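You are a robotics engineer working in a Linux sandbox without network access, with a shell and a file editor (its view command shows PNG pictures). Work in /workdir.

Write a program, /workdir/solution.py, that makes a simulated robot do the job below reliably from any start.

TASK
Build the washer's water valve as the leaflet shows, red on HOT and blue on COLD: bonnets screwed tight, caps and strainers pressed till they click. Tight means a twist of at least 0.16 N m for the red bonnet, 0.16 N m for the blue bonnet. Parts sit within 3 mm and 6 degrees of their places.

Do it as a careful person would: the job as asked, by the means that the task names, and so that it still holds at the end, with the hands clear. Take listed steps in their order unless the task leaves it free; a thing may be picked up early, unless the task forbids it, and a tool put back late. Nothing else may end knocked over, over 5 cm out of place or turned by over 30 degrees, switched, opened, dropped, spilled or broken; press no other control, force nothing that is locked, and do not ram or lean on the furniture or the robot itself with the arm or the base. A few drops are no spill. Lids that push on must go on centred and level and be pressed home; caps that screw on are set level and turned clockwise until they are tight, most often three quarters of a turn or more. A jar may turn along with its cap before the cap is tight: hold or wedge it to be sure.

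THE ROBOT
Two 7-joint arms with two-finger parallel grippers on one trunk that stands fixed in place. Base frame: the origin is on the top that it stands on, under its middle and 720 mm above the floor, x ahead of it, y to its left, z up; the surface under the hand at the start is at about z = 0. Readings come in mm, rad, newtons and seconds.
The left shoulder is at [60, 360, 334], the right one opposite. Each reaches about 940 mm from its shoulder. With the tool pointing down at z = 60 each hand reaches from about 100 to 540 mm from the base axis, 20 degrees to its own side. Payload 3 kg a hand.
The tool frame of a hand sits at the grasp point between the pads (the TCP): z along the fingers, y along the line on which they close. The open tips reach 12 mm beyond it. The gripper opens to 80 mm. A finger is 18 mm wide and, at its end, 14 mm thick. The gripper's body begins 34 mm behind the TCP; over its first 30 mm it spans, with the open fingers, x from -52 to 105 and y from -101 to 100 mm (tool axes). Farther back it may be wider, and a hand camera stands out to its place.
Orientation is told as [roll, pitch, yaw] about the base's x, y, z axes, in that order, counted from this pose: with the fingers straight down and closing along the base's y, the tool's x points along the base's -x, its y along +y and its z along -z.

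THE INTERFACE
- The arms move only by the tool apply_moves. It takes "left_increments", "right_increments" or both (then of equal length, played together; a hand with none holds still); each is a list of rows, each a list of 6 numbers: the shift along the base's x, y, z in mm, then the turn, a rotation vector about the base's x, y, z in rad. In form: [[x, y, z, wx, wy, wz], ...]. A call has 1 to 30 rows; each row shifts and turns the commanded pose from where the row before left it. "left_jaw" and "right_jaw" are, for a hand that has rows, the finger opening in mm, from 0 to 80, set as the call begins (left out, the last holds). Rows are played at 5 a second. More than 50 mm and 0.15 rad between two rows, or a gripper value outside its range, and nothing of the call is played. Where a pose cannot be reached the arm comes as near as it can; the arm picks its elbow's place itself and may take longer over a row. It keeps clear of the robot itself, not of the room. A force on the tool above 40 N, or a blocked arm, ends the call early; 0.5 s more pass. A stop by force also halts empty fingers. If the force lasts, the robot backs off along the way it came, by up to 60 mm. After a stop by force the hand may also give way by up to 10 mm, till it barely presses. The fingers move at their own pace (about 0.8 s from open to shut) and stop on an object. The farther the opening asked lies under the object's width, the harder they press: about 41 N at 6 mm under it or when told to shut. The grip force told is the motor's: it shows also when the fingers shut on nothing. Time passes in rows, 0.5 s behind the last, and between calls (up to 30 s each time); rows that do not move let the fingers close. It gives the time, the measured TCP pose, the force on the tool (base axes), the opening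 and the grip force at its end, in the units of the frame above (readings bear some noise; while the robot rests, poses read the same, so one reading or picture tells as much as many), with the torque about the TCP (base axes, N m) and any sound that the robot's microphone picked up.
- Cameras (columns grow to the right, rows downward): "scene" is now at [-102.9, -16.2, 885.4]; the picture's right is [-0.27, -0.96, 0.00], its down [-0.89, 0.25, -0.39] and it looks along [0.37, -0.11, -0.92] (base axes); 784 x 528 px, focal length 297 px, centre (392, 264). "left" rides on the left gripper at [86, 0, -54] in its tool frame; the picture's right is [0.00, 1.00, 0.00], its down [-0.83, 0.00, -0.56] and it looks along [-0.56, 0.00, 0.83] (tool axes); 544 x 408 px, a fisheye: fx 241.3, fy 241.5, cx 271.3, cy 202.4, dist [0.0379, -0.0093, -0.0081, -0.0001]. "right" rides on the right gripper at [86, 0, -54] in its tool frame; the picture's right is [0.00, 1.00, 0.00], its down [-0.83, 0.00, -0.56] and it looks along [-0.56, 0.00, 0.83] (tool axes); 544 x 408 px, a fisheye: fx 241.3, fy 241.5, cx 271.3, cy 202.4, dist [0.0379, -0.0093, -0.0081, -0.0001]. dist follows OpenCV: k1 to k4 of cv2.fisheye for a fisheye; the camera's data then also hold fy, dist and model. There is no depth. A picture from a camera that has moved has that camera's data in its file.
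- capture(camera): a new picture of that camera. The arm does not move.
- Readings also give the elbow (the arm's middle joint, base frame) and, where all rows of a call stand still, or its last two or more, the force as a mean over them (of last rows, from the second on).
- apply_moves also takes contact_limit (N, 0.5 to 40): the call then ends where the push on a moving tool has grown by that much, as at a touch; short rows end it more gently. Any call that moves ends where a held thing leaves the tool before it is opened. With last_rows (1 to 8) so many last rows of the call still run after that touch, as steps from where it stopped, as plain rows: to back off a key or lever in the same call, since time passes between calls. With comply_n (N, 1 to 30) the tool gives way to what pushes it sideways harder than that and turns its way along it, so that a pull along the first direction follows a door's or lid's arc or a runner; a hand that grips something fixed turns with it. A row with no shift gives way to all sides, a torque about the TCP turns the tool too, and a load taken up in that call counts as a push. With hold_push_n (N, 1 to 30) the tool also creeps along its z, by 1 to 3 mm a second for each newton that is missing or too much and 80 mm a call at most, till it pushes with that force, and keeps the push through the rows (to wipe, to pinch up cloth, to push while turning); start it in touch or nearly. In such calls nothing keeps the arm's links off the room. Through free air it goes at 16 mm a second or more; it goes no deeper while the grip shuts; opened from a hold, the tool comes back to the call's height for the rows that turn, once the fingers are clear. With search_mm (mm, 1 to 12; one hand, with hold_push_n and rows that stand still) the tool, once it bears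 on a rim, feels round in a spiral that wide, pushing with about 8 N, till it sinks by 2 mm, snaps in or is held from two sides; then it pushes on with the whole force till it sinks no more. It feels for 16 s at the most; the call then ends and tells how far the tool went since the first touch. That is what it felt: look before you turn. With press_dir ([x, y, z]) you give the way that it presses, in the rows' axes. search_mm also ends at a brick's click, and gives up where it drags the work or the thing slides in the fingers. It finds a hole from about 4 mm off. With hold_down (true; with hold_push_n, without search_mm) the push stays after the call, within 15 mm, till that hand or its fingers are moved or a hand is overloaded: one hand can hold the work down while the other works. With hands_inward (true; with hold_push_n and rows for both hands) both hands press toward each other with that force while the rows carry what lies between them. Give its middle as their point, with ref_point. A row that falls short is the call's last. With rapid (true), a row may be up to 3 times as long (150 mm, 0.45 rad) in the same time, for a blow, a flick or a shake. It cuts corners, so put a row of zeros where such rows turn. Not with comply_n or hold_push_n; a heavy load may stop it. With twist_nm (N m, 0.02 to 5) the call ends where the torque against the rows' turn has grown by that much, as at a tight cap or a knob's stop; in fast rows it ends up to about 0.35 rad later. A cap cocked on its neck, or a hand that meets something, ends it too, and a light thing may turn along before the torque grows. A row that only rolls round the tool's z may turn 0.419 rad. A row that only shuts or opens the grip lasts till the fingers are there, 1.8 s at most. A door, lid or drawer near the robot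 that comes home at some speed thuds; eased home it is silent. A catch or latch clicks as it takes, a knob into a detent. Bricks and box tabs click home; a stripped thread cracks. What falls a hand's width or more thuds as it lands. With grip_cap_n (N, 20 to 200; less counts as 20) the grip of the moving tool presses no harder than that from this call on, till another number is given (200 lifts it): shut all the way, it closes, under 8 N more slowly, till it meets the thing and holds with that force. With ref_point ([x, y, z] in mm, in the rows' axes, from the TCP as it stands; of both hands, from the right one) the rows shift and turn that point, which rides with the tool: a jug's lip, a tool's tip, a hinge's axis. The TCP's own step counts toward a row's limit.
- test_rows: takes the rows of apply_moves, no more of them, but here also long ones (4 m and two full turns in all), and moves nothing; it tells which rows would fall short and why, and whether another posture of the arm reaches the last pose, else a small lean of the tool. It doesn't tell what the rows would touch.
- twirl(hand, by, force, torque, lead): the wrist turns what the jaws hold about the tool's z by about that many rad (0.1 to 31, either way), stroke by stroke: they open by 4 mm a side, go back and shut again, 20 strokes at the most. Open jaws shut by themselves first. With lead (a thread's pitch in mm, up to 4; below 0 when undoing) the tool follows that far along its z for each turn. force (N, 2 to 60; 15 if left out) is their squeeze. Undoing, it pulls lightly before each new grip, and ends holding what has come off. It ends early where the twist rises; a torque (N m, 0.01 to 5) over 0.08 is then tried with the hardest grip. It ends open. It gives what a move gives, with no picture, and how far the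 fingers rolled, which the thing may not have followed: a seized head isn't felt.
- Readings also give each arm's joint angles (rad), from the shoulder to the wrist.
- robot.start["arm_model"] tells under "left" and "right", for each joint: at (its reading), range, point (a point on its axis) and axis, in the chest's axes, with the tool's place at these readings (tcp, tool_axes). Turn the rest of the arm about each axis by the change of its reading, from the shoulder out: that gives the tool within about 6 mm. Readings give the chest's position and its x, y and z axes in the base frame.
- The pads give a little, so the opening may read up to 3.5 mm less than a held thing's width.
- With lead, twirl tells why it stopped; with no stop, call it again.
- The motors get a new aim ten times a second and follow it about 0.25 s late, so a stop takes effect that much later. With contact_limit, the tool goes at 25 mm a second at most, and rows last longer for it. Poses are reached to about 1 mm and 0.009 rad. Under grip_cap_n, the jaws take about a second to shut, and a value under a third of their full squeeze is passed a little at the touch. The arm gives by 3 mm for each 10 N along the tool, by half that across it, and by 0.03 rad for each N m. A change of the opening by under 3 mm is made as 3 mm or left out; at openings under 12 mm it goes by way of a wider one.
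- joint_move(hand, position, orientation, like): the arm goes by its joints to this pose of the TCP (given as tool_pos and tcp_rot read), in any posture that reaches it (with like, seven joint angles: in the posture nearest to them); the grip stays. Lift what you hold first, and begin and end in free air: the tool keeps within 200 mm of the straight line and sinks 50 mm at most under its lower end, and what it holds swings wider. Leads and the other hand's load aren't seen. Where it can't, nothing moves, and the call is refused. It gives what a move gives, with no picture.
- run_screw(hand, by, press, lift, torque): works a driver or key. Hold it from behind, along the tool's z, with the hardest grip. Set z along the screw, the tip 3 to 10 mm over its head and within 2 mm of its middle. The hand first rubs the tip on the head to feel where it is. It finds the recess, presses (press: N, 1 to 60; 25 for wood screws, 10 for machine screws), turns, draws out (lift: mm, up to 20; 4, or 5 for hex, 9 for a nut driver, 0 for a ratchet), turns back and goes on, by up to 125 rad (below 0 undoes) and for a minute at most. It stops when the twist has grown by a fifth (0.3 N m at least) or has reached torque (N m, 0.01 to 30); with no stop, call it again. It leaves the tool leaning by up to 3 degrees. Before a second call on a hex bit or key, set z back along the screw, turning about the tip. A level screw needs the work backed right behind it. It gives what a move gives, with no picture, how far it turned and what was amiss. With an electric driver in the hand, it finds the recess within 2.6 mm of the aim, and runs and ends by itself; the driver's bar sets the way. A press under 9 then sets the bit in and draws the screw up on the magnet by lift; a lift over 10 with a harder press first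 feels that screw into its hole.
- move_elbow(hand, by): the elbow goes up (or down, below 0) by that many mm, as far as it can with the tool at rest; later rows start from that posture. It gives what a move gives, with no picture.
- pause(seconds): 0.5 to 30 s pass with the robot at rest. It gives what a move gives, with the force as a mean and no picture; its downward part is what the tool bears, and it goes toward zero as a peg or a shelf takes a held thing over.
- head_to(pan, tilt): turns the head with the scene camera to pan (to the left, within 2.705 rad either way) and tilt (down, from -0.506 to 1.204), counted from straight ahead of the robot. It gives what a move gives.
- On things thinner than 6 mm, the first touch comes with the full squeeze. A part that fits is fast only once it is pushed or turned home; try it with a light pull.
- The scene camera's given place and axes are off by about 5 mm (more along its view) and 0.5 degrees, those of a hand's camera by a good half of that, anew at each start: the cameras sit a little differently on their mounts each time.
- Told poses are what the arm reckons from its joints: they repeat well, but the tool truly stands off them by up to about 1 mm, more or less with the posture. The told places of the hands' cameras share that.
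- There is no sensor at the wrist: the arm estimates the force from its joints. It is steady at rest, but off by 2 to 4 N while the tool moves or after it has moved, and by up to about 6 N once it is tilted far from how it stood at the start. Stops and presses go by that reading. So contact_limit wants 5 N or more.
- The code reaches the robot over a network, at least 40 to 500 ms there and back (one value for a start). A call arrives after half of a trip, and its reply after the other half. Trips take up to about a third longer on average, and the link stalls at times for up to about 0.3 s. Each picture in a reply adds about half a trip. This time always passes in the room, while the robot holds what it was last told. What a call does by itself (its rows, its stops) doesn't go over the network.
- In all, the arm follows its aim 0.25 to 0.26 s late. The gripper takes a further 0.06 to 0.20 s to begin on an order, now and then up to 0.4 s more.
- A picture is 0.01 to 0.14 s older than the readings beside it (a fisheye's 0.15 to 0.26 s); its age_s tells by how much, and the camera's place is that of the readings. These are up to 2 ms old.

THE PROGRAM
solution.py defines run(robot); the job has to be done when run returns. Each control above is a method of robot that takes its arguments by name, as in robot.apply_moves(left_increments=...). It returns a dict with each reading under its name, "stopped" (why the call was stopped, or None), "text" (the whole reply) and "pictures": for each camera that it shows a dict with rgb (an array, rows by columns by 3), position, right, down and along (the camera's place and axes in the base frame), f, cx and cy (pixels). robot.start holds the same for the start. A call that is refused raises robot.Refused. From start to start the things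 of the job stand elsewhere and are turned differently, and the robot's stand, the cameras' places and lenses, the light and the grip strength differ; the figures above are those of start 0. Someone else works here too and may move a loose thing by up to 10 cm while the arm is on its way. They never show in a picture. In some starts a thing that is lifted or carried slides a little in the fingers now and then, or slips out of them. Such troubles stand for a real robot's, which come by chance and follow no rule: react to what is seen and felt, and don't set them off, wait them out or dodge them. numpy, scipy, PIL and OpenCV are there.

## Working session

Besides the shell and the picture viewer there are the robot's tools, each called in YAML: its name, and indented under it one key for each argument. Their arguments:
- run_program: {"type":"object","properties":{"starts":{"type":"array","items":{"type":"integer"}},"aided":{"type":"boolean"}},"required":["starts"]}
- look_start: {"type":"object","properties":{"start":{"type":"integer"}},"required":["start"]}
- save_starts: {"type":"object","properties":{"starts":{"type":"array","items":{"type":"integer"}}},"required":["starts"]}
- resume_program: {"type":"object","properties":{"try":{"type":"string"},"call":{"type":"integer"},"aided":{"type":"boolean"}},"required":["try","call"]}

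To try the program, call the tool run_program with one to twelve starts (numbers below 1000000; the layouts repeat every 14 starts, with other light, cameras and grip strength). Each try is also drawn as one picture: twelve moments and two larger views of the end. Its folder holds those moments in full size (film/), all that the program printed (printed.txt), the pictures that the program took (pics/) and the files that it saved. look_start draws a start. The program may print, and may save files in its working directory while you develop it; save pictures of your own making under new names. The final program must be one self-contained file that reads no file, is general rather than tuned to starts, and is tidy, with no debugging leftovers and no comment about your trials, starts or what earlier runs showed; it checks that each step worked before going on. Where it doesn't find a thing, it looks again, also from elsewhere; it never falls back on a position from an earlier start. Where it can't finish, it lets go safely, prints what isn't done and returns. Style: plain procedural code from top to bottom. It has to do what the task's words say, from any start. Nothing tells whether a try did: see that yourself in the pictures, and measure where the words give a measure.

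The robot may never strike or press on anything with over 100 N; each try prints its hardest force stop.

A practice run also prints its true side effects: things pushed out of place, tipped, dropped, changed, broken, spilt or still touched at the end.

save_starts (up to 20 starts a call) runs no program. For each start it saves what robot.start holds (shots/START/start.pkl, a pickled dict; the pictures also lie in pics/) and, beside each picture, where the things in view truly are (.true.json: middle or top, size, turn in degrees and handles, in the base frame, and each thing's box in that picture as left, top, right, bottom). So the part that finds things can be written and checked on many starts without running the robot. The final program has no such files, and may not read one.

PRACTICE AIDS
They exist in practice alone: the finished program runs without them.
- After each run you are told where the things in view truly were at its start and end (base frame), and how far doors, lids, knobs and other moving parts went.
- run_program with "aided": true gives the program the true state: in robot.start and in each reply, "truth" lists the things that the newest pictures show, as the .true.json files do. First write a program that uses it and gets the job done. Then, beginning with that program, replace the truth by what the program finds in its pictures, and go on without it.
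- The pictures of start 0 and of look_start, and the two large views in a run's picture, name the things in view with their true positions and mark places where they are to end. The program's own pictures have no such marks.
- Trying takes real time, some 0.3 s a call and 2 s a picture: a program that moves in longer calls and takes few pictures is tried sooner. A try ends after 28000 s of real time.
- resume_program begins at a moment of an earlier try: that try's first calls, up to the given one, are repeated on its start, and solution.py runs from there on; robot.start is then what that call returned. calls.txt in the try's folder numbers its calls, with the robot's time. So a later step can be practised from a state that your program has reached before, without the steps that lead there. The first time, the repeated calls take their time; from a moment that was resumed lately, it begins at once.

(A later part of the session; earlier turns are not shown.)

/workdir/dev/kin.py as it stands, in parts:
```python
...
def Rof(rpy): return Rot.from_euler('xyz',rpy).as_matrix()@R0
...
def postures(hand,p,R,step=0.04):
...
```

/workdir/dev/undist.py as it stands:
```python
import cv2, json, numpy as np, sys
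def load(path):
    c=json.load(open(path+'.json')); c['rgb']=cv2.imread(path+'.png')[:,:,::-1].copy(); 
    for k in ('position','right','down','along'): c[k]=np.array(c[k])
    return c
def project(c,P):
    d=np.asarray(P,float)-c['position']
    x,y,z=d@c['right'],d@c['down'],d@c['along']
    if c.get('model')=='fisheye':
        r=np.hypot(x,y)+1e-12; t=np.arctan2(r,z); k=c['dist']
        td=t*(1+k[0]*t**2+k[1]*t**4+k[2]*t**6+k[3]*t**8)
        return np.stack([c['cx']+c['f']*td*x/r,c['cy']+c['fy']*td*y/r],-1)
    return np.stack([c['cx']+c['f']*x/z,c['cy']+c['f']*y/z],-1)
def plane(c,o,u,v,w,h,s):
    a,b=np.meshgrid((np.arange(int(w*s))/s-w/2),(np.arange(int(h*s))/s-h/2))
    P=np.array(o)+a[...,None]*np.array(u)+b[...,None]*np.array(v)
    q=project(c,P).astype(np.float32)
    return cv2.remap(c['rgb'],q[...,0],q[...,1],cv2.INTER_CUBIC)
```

View /workdir/a.png

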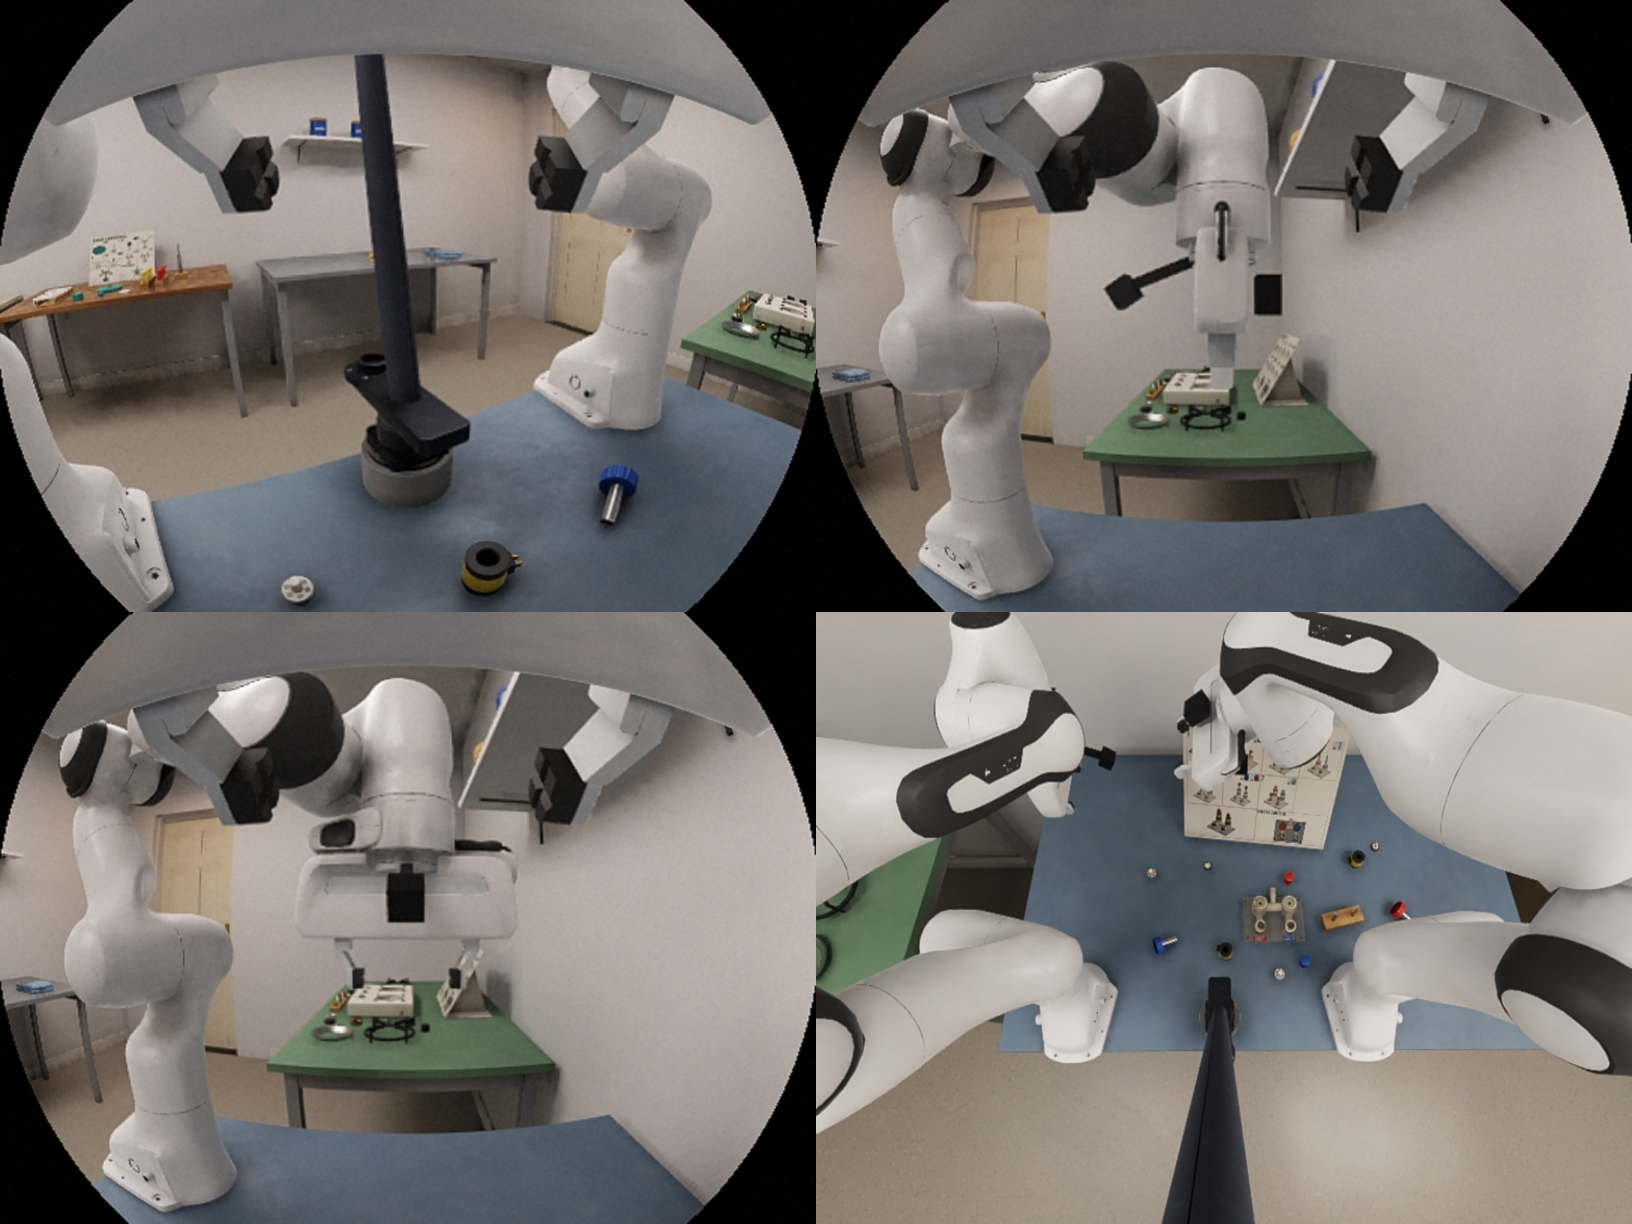

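```bash
cd /workdir; cat >> dev/undist.py <<'EOF'
def rays(c,uv):
    uv=np.asarray(uv,float); x=(uv[...,0]-c['cx'])/c['f']; y=(uv[...,1]-c['cy'])/c.get('fy',c['f']); z=np.ones_like(x)
    if c.get('model')=='fisheye':
        td=np.hypot(x,y)+1e-12; t=td.copy(); k=c['dist']
        for _ in range(12): t=td/(1+k[0]*t**2+k[1]*t**4+k[2]*t**6+k[3]*t**8)
        x,y,z=x/td*np.sin(t),y/td*np.sin(t),np.cos(t)
    d=x[...,None]*c['right']+y[...,None]*c['down']+z[...,None]*c['along']
    return d/np.linalg.norm(d,axis=-1,keepdims=True)
def grid(im,w,h,s,step,x0=0,y0=0):
    im=np.ascontiguousarray(im)
    for a in np.arange(-(w//2//step)*step,w/2,step):
        X=int((a+w/2)*s); cv2.line(im,(X,0),(X,im.shape[0]),(255,255,0),1); cv2.putText(im,str(int(a+x0)),(X+2,12),0,.4,(255,0,0),1)
    for b in np.arange(-(h//2//step)*step,h/2,step):
        Y=int((b+h/2)*s); cv2.line(im,(0,Y),(im.shape[1],Y),(255,255,0),1); cv2.putText(im,str(int(y0-b)),(2,Y-2),0,.4,(255,0,0),1)
    return im
EOF
python3 -c "
import sys; sys.path.insert(0,'dev')
from undist import *
p='runs/004_start12/pics/'
a=grid(plane(load(p+'020_right'),[380,300,330+100],[1,0,0],[0,0,-1],300,300,2.4),300,300,2.4,20,0,100)
b=grid(plane(load(p+'023_right'),[380,300,330+100],[1,0,0],[0,0,-1],300,300,2.4),300,300,2.4,20,0,100)
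c=load(p+'017_right'); d=-c['position']*[1,1,0]; d/=np.linalg.norm(d); u=np.array([d[1],-d[0],0]); print(c['position'],u)
e=grid(plane(c,[0,0,300],u,[0,0,-1],300,720,1.0),300,720,1.,50,0,300)
cv2.imwrite('a.png',np.hstack([a,b,e])[:,:,::-1])
ims=[]
import pickle
for s in range(14):
    c=load(f'shots/{s}/pics/000_scene')
    ims.append(grid(plane(c,[200,0,0],[0,-1,0],[-1,0,0],1800,1600,.25),1800,1600,.25,400,0,200))
ims.append(grid(plane(load(p+'026_scene'),[200,0,0],[0,-1,0],[-1,0,0],1800,1600,.25),1800,1600,.25,400,0,200)); ims.append(ims[0]*0)
cv2.imwrite('b.png',np.vstack([np.hstack(ims[i*4:i*4+4]) for i in range(4)])[:,:,::-1])
"
```

```text
[ 277.2 -159.6  285.6] [0.49896444 0.86662246 0.        ]
```

View /workdir/a.png

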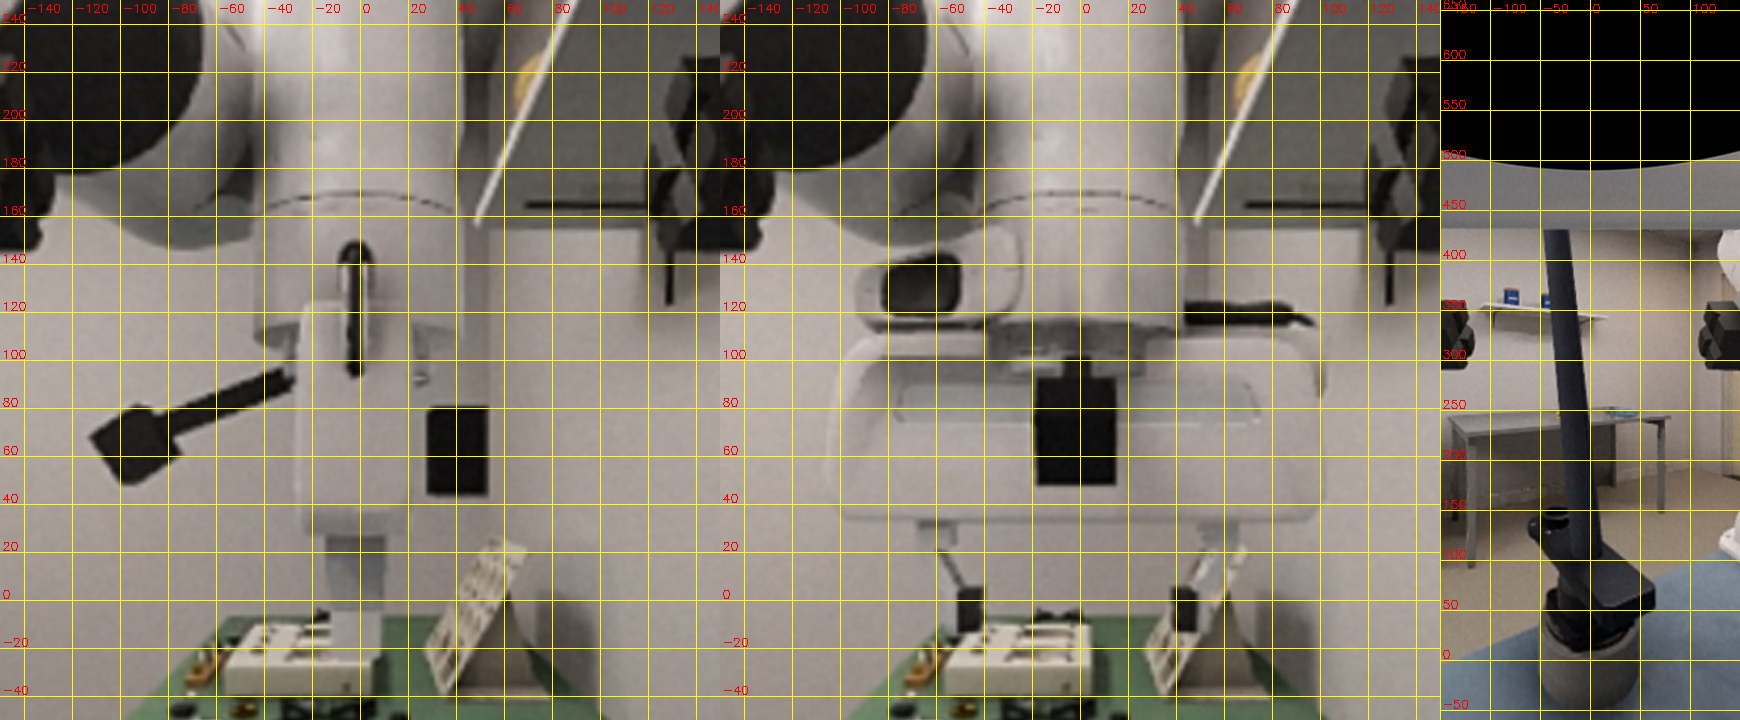

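View /workdir/b.png

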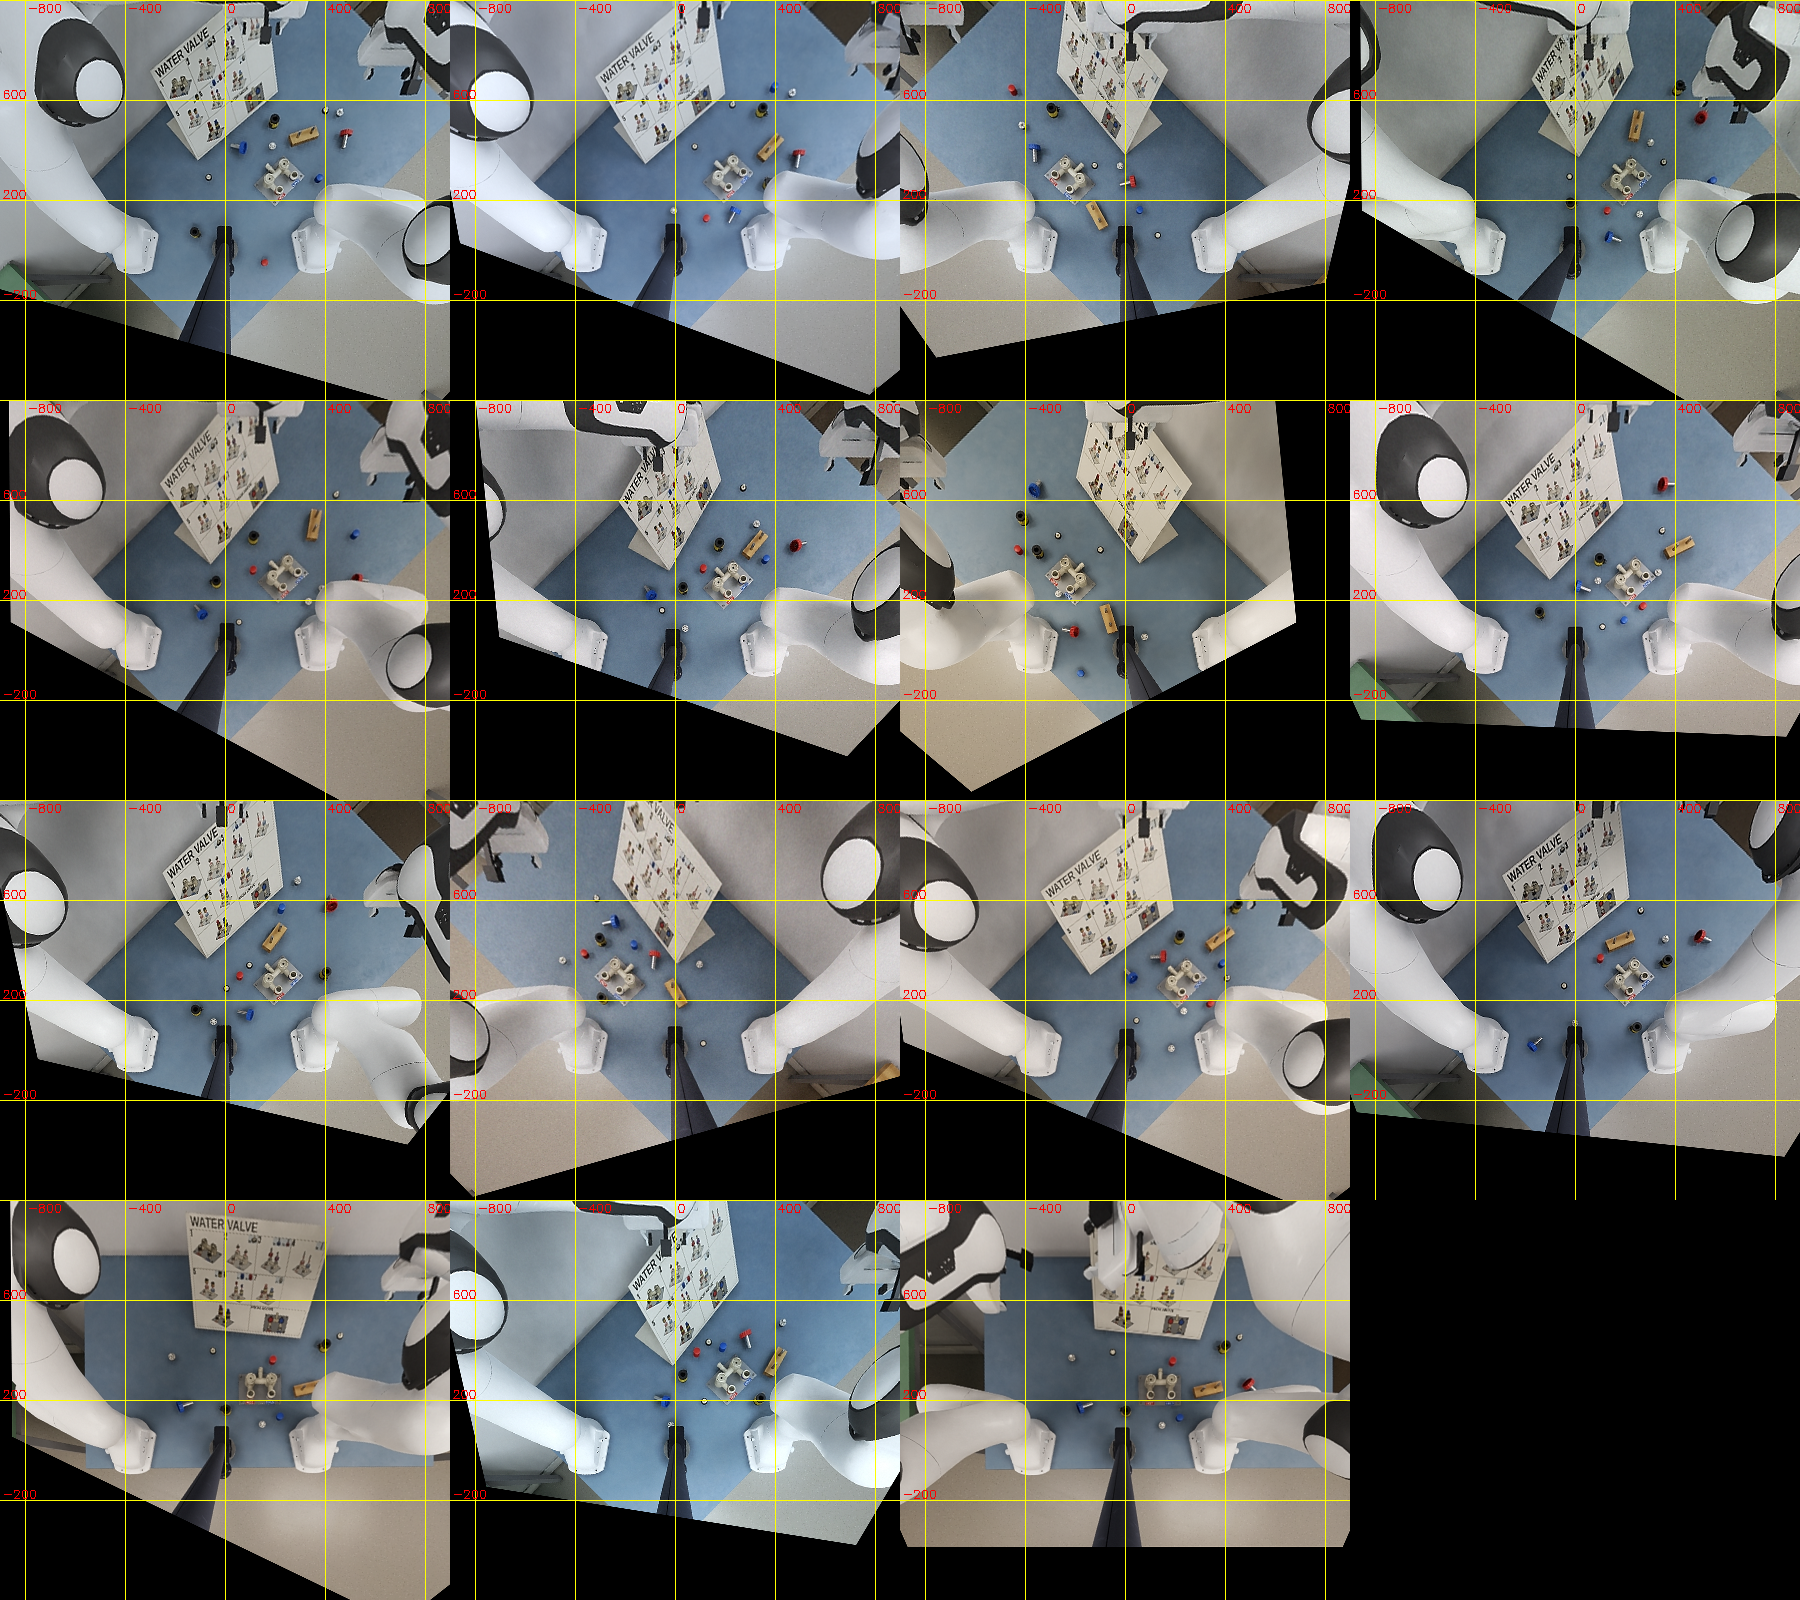

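```bash
cd /workdir; cat > dev/e2.py <<'EOF'
import time
np.set_printoptions(precision=3,suppress=True)
def Q(r,h): return np.array(r[h+'_joint angles'])
def jm(robot,S,h,p,rpy,pick=None):
    qs=postures(h,np.array(p,float),Rof(rpy),0.01)
    if not len(qs): print('no ik',p,rpy); return
    q=qs[np.argmin((np.abs(qs-Q(S[0],h))*[1,1,1,1,1,1,.1]).sum(1) if pick is None else np.abs(qs-pick).sum(1))]
    try: r=robot.joint_move(hand=h,position=list(map(float,p)),orientation=list(map(float,rpy)),like=q.tolist())
    except robot.Refused as e: print('refused',e); return
    print('jm',h,p,'like',q,'got',Q(r,h),r['stopped'],r['clock']); S[0]=r
def lin(robot,S,h,p,yaw=None,pitch=0,**kw):
    r=S[0]; p0=np.array(r[h+'_tool_pos']); Ra=Rof(r[h+'_tcp_rot'])
    w=Rot.from_matrix(Rof([0,np.radians(pitch),np.radians(yaw)])@Ra.T).as_rotvec() if yaw is not None else np.zeros(3)
    d=np.array(p)-p0; n=int(max(np.linalg.norm(d)/40,np.linalg.norm(w)/.14))+1
    S[0]=robot.apply_moves(**{h+'_increments':[list(map(float,np.r_[d,w]/n))]*n},**kw)
    print('lin',h,p,S[0][h+'_tool_pos'],Q(S[0],h),S[0]['stopped'],S[0]['clock'])
def cap(robot,h):
    robot.pause(seconds=0.5); robot.capture(camera=h)
def run(robot):
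    S=[robot.start]
    jm(robot,S,'left',[380,260,200],[0,0,0])
    if robot.start['pictures']['left']['f']==0: return
    h='left'
    lin(robot,S,h,[367+35,198,25],0); cap(robot,h)
    lin(robot,S,h,[367,198,24],0); cap(robot,h)
    lin(robot,S,h,[367,198,24],0,20); cap(robot,h)
    lin(robot,S,h,[367+75,198,45],0); cap(robot,h)
    lin(robot,S,h,[395,100,100],-30)
    lin(robot,S,h,[395,37,20],-30); cap(robot,h)
    lin(robot,S,h,[395,37,20],-30,20); cap(robot,h)
    lin(robot,S,h,[330,37,150],-30)
    lin(robot,S,h,[250,-150,130],-60); cap(robot,h)
    lin(robot,S,h,[250,-150,130],0); cap(robot,h)
    lin(robot,S,h,[250,-150,130],-120); cap(robot,h)
    lin(robot,S,h,[250,-150,130],-180); cap(robot,h)
    lin(robot,S,h,[250,-150,130],-90)
    lin(robot,S,h,[250,-110,90],-90,25); cap(robot,h)
    lin(robot,S,h,[200,50,150],-90)
    lin(robot,S,h,[177,100,55],-90); cap(robot,h)
    lin(robot,S,h,[177,120,55],-156); cap(robot,h)
    lin(robot,S,h,[200,100,200],-90)
    lin(robot,S,h,[380,300,250],0)
    h='right'
    jm(robot,S,h,[420,-430,200],[0,0,0])
    lin(robot,S,h,[405+30,-397,45],0); cap(robot,h)
    lin(robot,S,h,[405,-397,30],0,20); cap(robot,h)
    lin(robot,S,h,[405+70,-397,50],0); cap(robot,h)
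    lin(robot,S,h,[400,-300,120],0)
    lin(robot,S,h,[351+20,-199,28],0); cap(robot,h)
    lin(robot,S,h,[390,-330,100],0); cap(robot,h)
    lin(robot,S,h,[390,-330,100],180-1); cap(robot,h)
    r=robot.head_to(pan=0.6,tilt=0.3); robot.capture(camera='scene')
EOF
cat dev/kin.py dev/e2.py > solution.py
```

```text
(no output)
```

run_program:
  starts: [12,26]
  aided: true

```text
start 12: the program ran to its end; ended at 81 s after 68 calls; force stops 0; side effects: none; picture: runs/005_start12/film.png
truly, at the start (base frame, mm): black diaphragm middle [395.0, 37.0, 9.0], turned -114.0 degrees; steel plunger middle [233.0, -312.0, 32.0], turned -77.0 degrees; solenoid coil middle [157.0, -9.0, 17.0], turned -21.0 degrees; black diaphragm middle [452.0, -470.0, 9.0], turned 64.0 degrees; steel plunger middle [246.0, -366.0, 32.0], turned -77.0 degrees; solenoid coil middle [405.0, -397.0, 17.0], turned 3.0 degrees; red bonnet middle [247.0, -512.0, 16.0], turned -123.0 degrees; red coil cap middle [351.0, -199.0, 13.0], turned 110.0 degrees; inlet strainer middle [367.0, 198.0, 14.0], turned -136.0 degrees; blue bonnet middle [177.0, 145.0, 16.0], turned -66.0 degrees; blue coil cap middle [129.0, -226.0, 13.0], turned 161.0 degrees; inlet strainer middle [99.0, -157.0, 14.0], turned -60.0 degrees; leaflet middle [561.0, -112.0, 133.0], turned -96.0 degrees; plunger holder middle [240.0, -339.0, 11.0], turned -77.0 degrees
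truly, at the end (base frame, mm): black diaphragm middle [395.0, 37.0, 9.0], turned -114.0 degrees; steel plunger middle [233.0, -312.0, 32.0], turned -77.0 degrees; solenoid coil middle [157.0, -9.0, 17.0], turned -21.0 degrees; black diaphragm middle [452.0, -470.0, 9.0], turned 64.0 degrees; steel plunger middle [246.0, -366.0, 32.0], turned -77.0 degrees; solenoid coil middle [405.0, -397.0, 17.0], turned 3.0 degrees; red bonnet middle [247.0, -512.0, 16.0], turned -123.0 degrees; red coil cap middle [351.0, -199.0, 13.0], turned 110.0 degrees; blue bonnet middle [177.0, 145.0, 16.0], turned -66.0 degrees; blue coil cap middle [129.0, -226.0, 13.0], turned 161.0 degrees; inlet strainer middle [99.0, -157.0, 14.0], turned -60.0 degrees; plunger holder middle [240.0, -339.0, 11.0], turned -77.0 degrees; leaflet middle [562.0, -112.0, 133.0], turned -95.0 degrees
[394.6, 100.5, 99.9] [ 0.377  0.134  0.264  2.651 -0.117  0.361  0.225] None 14.9
lin left [395, 37, 20] [395.3, 37.1, 20.1] [ 0.564  0.457  0.15   2.459 -0.302  0.239  0.471] None 16.3
lin left [395, 37, 20] [395.1, 37.1, 20.2] [ 0.447  0.543  0.279  2.225 -0.106  0.744  0.279] None 18.9
lin left [330, 37, 150] [330.7, 36.2, 150.8] [ 0.475 -0.03   0.403  2.658  0.035  0.508  0.328] None 22.4
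lin left [250, -150, 130] [250.2, -148.5, 129.3] [ 0.696  0.351  0.503  2.243 -0.291  0.609  0.368] None 24.9
lin left [250, -150, 130] [250.1, -149.9, 130.0] [ 0.876  0.326  0.33   2.239 -0.185  0.604  1.344] None 28.6
lin left [250, -150, 130] [250.2, -150.4, 130.3] [ 0.527  0.398  0.675  2.227 -0.419  0.641 -0.592] None 33.6
lin left [250, -150, 130] [250.2, -149.7, 130.3] [ 0.344  0.476  0.859  2.211 -0.569  0.696 -1.543] None 37.3
lin left [250, -150, 130] [249.9, -149.7, 130.0] [ 0.628  0.367  0.574  2.234 -0.354  0.625 -0.098] None 41.7
lin left [250, -110, 90] [250.2, -110.1, 90.1] [ 0.75   0.538  0.496  2.028 -0.422  1.105 -0.049] None 43.3
lin left [200, 50, 150] [200.1, 50.4, 150.6] [ 0.658 -0.284  0.569  2.904  0.312  0.497 -0.635] None 46.4
lin left [177, 100, 55] [176.5, 99.7, 54.5] [ 0.536  0.096  0.419  3.007 -0.648  0.065  0.021] None 48.3
lin left [177, 120, 55] [178.0, 113.8, 54.7] [ 0.475  0.084  0.421  3.033 -0.738  0.045 -0.709] None 51.6
lin left [200, 100, 200] [178.0, 113.7, 54.8] [ 0.475  0.084  0.421  3.033 -0.738  0.045 -0.707] None 53.8
lin left [380, 300, 250] [178.0, 113.7, 54.8] [ 0.475  0.084  0.421  3.033 -0.738  0.045 -0.707] None 54.7
jm right [420, -430, 200] like [-0.231 -0.322  0.043  2.804  0.022  0.66  -0.208] got [-0.229 -0.321  0.04   2.803  0.017  0.661 -0.202] None 56.0
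lin right [435, -397, 45] [435.0, -396.8, 45.1] [-0.159  0.239  0.042  2.765 -0.077  0.141 -0.038] None 57.4
lin right [405, -397, 30] [404.7, -397.0, 30.1] [-0.145  0.295  0.038  2.632 -0.084  0.555 -0.035] None 59.9
lin right [475, -397, 50] [475.7, -396.9, 50.1] [-0.159  0.281  0.056  2.644 -0.061  0.222 -0.044] None 62.5
lin right [400, -300, 120] [400.3, -300.3, 119.6] [ 0.002 -0.117  0.19   2.899  0.065  0.356  0.134] None 66.0
lin right [371, -199, 28] [370.2, -198.8, 27.8] [ 0.346  0.279  0.049  2.817 -0.342  0.051  0.733] None 67.5
lin right [390, -330, 100] [390.3, -330.3, 101.2] [-0.117 -0.073  0.225  2.937  0.068  0.274  0.038] None 70.2
lin right [390, -330, 100] [389.5, -330.6, 97.9] [ 0.155 -0.061 -0.068  2.939  0.012  0.264 -3.047] None 77.5

start 26: the program ran to its end; ended at 80 s after 68 calls; force stops 0; side effects: none; picture: runs/005_start26/film.png
truly, at the start (base frame, mm): black diaphragm middle [395.0, 37.0, 9.0], turned -114.0 degrees; steel plunger middle [233.0, -312.0, 32.0], turned -77.0 degrees; solenoid coil middle [157.0, -9.0, 17.0], turned -21.0 degrees; black diaphragm middle [452.0, -470.0, 9.0], turned 64.0 degrees; steel plunger middle [246.0, -366.0, 32.0], turned -77.0 degrees; solenoid coil middle [405.0, -397.0, 17.0], turned 3.0 degrees; red bonnet middle [247.0, -512.0, 16.0], turned -123.0 degrees; red coil cap middle [351.0, -199.0, 13.0], turned 110.0 degrees; inlet strainer middle [367.0, 198.0, 14.0], turned -136.0 degrees; blue bonnet middle [177.0, 145.0, 16.0], turned -66.0 degrees; blue coil cap middle [129.0, -226.0, 13.0], turned 161.0 degrees; inlet strainer middle [99.0, -157.0, 14.0], turned -60.0 degrees; leaflet middle [561.0, -112.0, 133.0], turned -96.0 degrees; plunger holder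 middle [240.0, -339.0, 11.0], turned -77.0 degrees
truly, at the end (base frame, mm): black diaphragm middle [395.0, 37.0, 9.0], turned -114.0 degrees; steel plunger middle [233.0, -312.0, 32.0], turned -77.0 degrees; solenoid coil middle [157.0, -9.0, 17.0], turned -21.0 degrees; black diaphragm middle [452.0, -470.0, 9.0], turned 64.0 degrees; steel plunger middle [246.0, -366.0, 32.0], turned -77.0 degrees; solenoid coil middle [405.0, -397.0, 17.0], turned 3.0 degrees; red bonnet middle [247.0, -512.0, 16.0], turned -123.0 degrees; red coil cap middle [351.0, -199.0, 13.0], turned 110.0 degrees; blue bonnet middle [177.0, 145.0, 16.0], turned -66.0 degrees; blue coil cap middle [129.0, -226.0, 13.0], turned 161.0 degrees; inlet strainer middle [99.0, -157.0, 14.0], turned -60.0 degrees; plunger holder middle [240.0, -339.0, 11.0], turned -77.0 degrees; leaflet middle [561.0, -112.0, 133.0], turned -96.0 degrees
394.2, 99.5, 99.9] [ 0.319  0.136  0.318  2.653 -0.141  0.356  0.237] None 14.5
lin left [395, 37, 20] [395.4, 37.5, 19.4] [ 0.508  0.463  0.194  2.456 -0.335  0.248  0.483] None 15.8
lin left [395, 37, 20] [394.9, 37.3, 20.2] [ 0.394  0.548  0.33   2.232 -0.164  0.735  0.325] None 18.5
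lin left [330, 37, 150] [330.2, 37.1, 150.3] [ 0.394 -0.031  0.483  2.658  0.038  0.511  0.326] None 21.5
lin left [250, -150, 130] [249.9, -150.6, 130.1] [ 0.644  0.367  0.559  2.232 -0.335  0.621  0.393] None 23.4
lin left [250, -150, 130] [249.7, -149.7, 130.4] [ 0.826  0.33   0.379  2.244 -0.215  0.597  1.37 ] None 27.2
lin left [250, -150, 130] [250.2, -149.7, 130.3] [ 0.476  0.414  0.724  2.225 -0.463  0.649 -0.564] None 32.3
lin left [250, -150, 130] [250.1, -149.8, 130.4] [ 0.302  0.501  0.902  2.21  -0.621  0.707 -1.506] None 36.0
lin left [250, -150, 130] [249.8, -149.6, 130.2] [ 0.576  0.38   0.623  2.236 -0.375  0.623 -0.089] None 40.5
lin left [250, -110, 90] [250.2, -109.0, 89.7] [ 0.723  0.546  0.531  2.03  -0.457  1.114 -0.023] None 42.0
lin left [200, 50, 150] [200.5, 49.2, 150.8] [ 0.62  -0.291  0.613  2.904  0.361  0.497 -0.682] None 45.2
lin left [177, 100, 55] [175.9, 100.2, 55.4] [ 0.49   0.093  0.457  3.004 -0.693  0.075  0.072] None 46.9
lin left [177, 120, 55] [177.3, 114.5, 54.5] [ 0.497  0.082  0.4    3.032 -0.75   0.051 -0.761] None 50.4
lin left [200, 100, 200] [177.3, 114.4, 54.5] [ 0.497  0.082  0.4    3.032 -0.749  0.051 -0.759] None 52.7
lin left [380, 300, 250] [177.3, 114.4, 54.5] [ 0.497  0.082  0.4    3.032 -0.749  0.051 -0.759] None 53.6
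jm right [420, -430, 200] like [-0.182 -0.322 -0.011  2.804 -0.006  0.66  -0.188] got [-0.208 -0.323  0.019  2.805  0.009  0.66  -0.195] None 55.2
lin right [435, -397, 45] [435.8, -397.0, 45.4] [-0.143  0.241  0.031  2.763 -0.059  0.14  -0.054] None 56.7
lin right [405, -397, 30] [404.2, -397.2, 29.9] [-0.084  0.297 -0.016  2.628 -0.052  0.564 -0.049] None 59.4
lin right [475, -397, 50] [474.6, -397.0, 49.9] [-0.103  0.281  0.012  2.651 -0.014  0.206 -0.08 ] None 62.2
lin right [400, -300, 120] [399.2, -300.3, 119.4] [ 0.068 -0.119  0.117  2.902  0.037  0.356  0.15 ] None 65.1
lin right [371, -199, 28] [371.8, -198.9, 27.6] [ 0.377  0.279  0.042  2.819 -0.223  0.049  0.641] None 66.6
lin right [390, -330, 100] [390.1, -329.5, 100.8] [-0.047 -0.072  0.152  2.937  0.056  0.276  0.047] None 69.4
lin right [390, -330, 100] [390.5, -330.0, 100.5] [ 0.211 -0.068 -0.131  2.934 -0.037  0.283 -3.009] None 76.1
```

```bash
cd /workdir; ls -ld --time-style=full-iso runs/*
```

```text
drwxr-xr-x 4 agent agent 4096 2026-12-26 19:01:02.102608432 +0000 runs/002_start0
drwxr-xr-x 3 agent agent 4096 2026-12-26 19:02:17.826605031 +0000 runs/003_start6
drwxr-xr-x 4 agent agent 4096 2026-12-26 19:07:45.250590327 +0000 runs/004_start12
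drwxr-xr-x 4 agent agent 4096 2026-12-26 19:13:45.690574140 +0000 runs/005_start12
drwxr-xr-x 4 agent agent 4096 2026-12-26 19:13:38.582574459 +0000 runs/005_start26
```

```bash
cd /workdir; cat > dev/mont.py <<'EOF'
import cv2,numpy as np,glob,sys
def mont(ims,cols,out,labels=None):
    h=max(i.shape[0] for i in ims); w=max(i.shape[1] for i in ims)
    W=np.zeros((h*((len(ims)+cols-1)//cols),w*cols,3),np.uint8)
    for k,i in enumerate(ims):
        i=np.ascontiguousarray(i if i.ndim==3 else np.dstack([i]*3))
        if labels: cv2.putText(i,str(labels[k]),(3,14),0,.5,(0,255,255),1)
        W[k//cols*h:k//cols*h+i.shape[0],k%cols*w:k%cols*w+i.shape[1]]=i
    cv2.imwrite(out,W)
if __name__=='__main__':
    s=float(sys.argv[1]); f=sys.argv[3:]
    mont([cv2.resize(cv2.imread(i),None,fx=s,fy=s,interpolation=cv2.INTER_AREA if s<1 else cv2.INTER_CUBIC) for i in f],int(sys.argv[2]),'a.png',[i.split('/')[-1][:-4] for i in f])
EOF
python3 dev/mont.py 0.8 4 $(ls runs/005_start26/pics/*.png | grep -v 000_ | grep -v scene)
```

```text
(no output)
```

View /workdir/a.png

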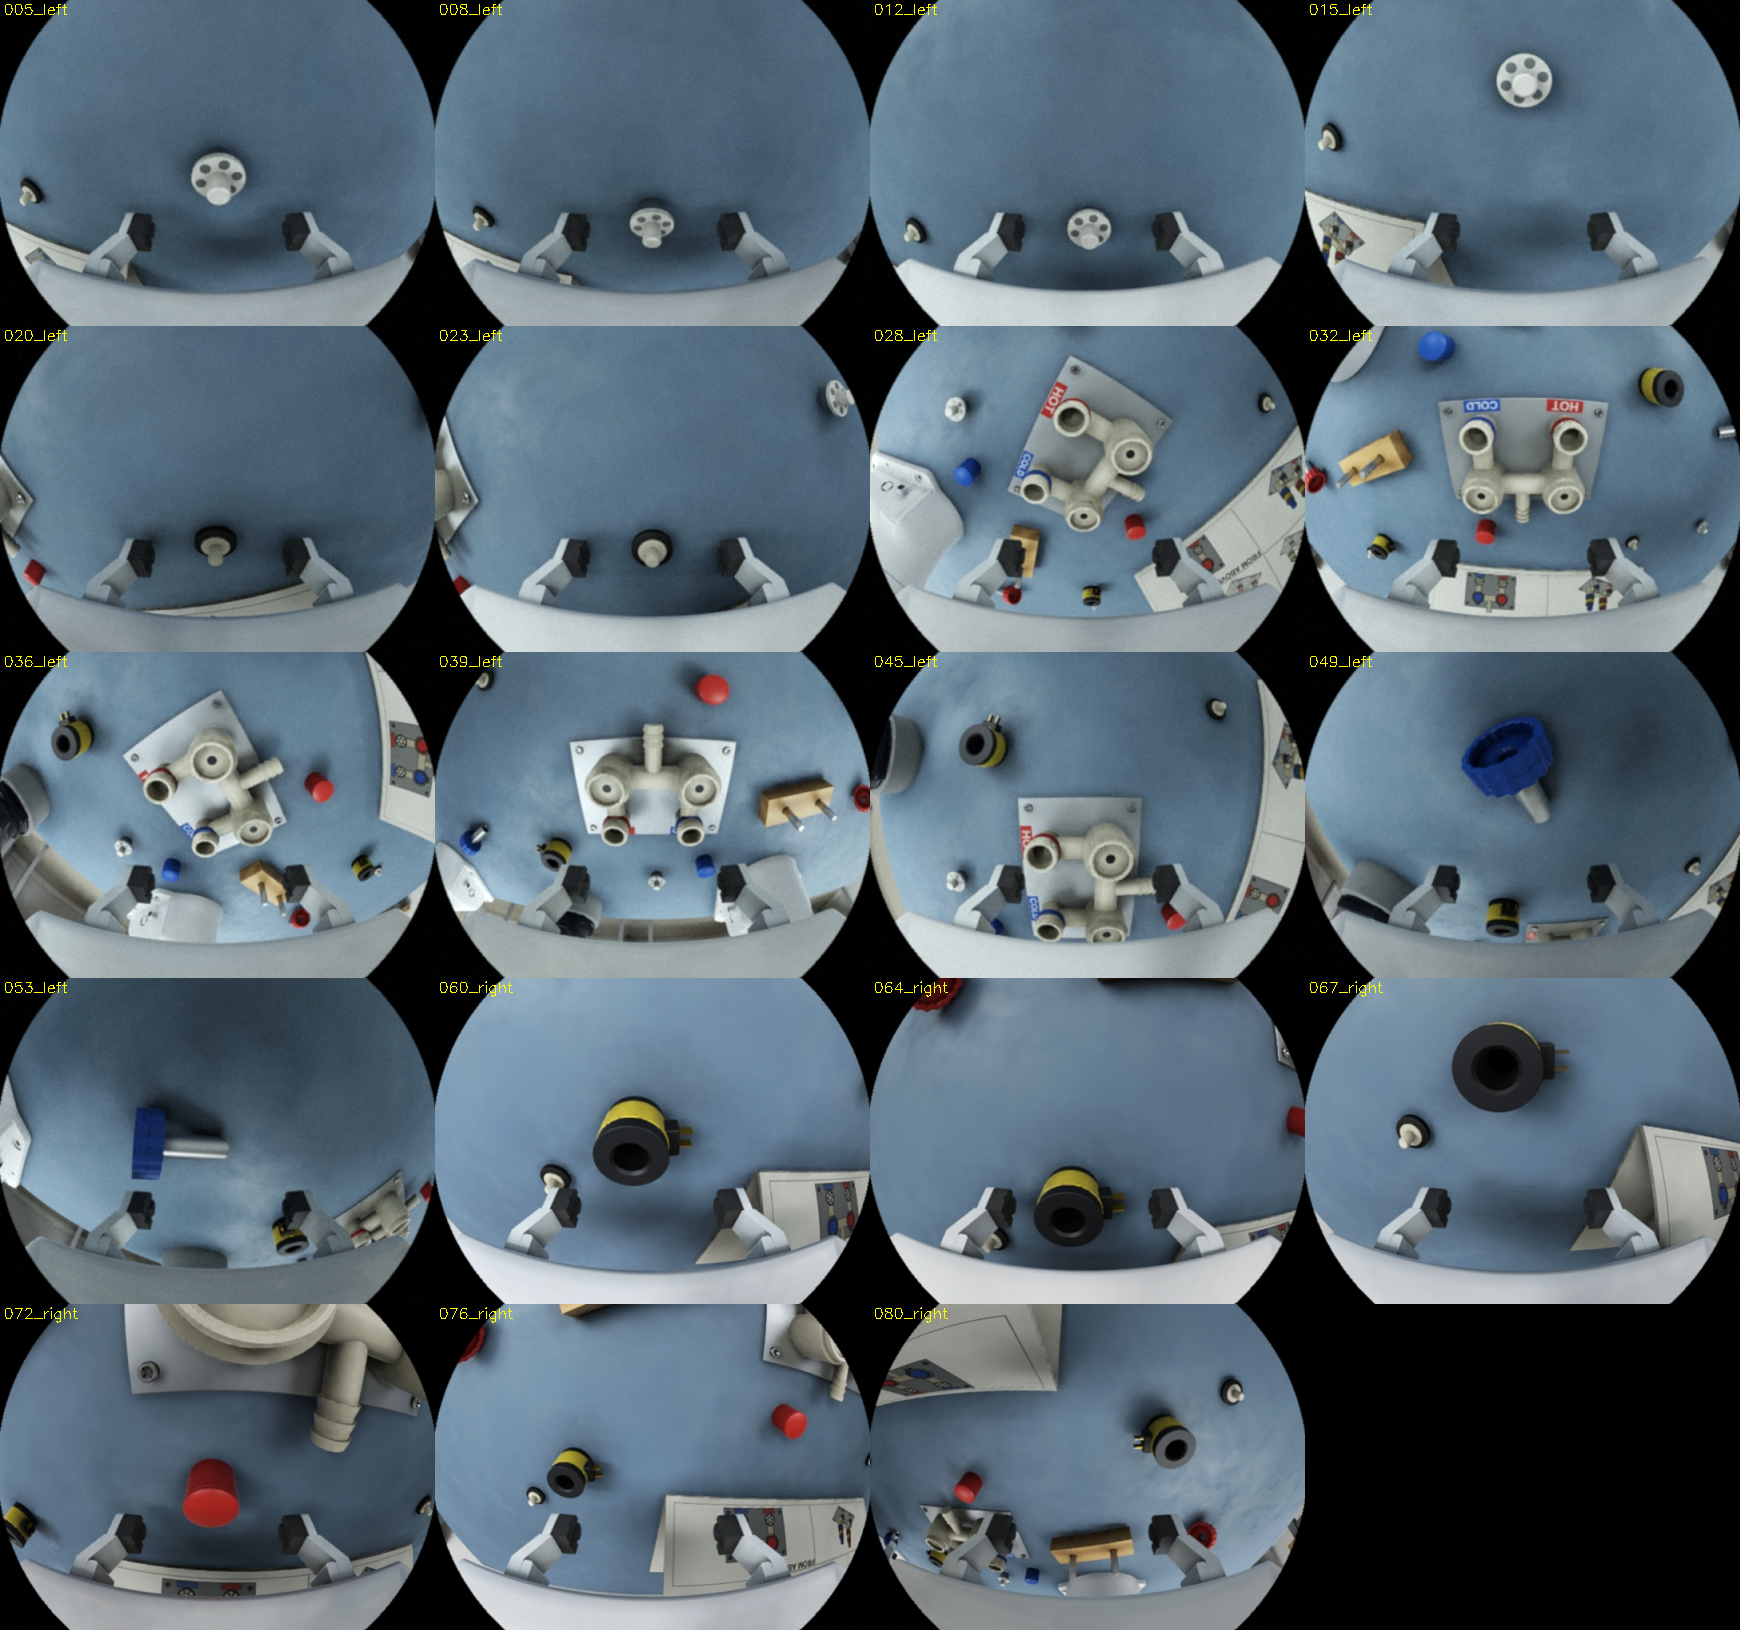

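```bash
cd /workdir; python3 -c "
import sys; sys.path.insert(0,'dev')
from undist import *
from mont import mont
p='runs/005_start26/pics/'
ims=[]
for z in (3,52):
  for i in ('032','039'):
    ims.append(grid(plane(load(p+i+'_left'),[250,-150,z],[0,-1,0],[-1,0,0],220,180,4),220,180,4,20,0,0)[:,:,::-1])
mont(ims,2,'a.png')
"
```

```text
(no output)
```

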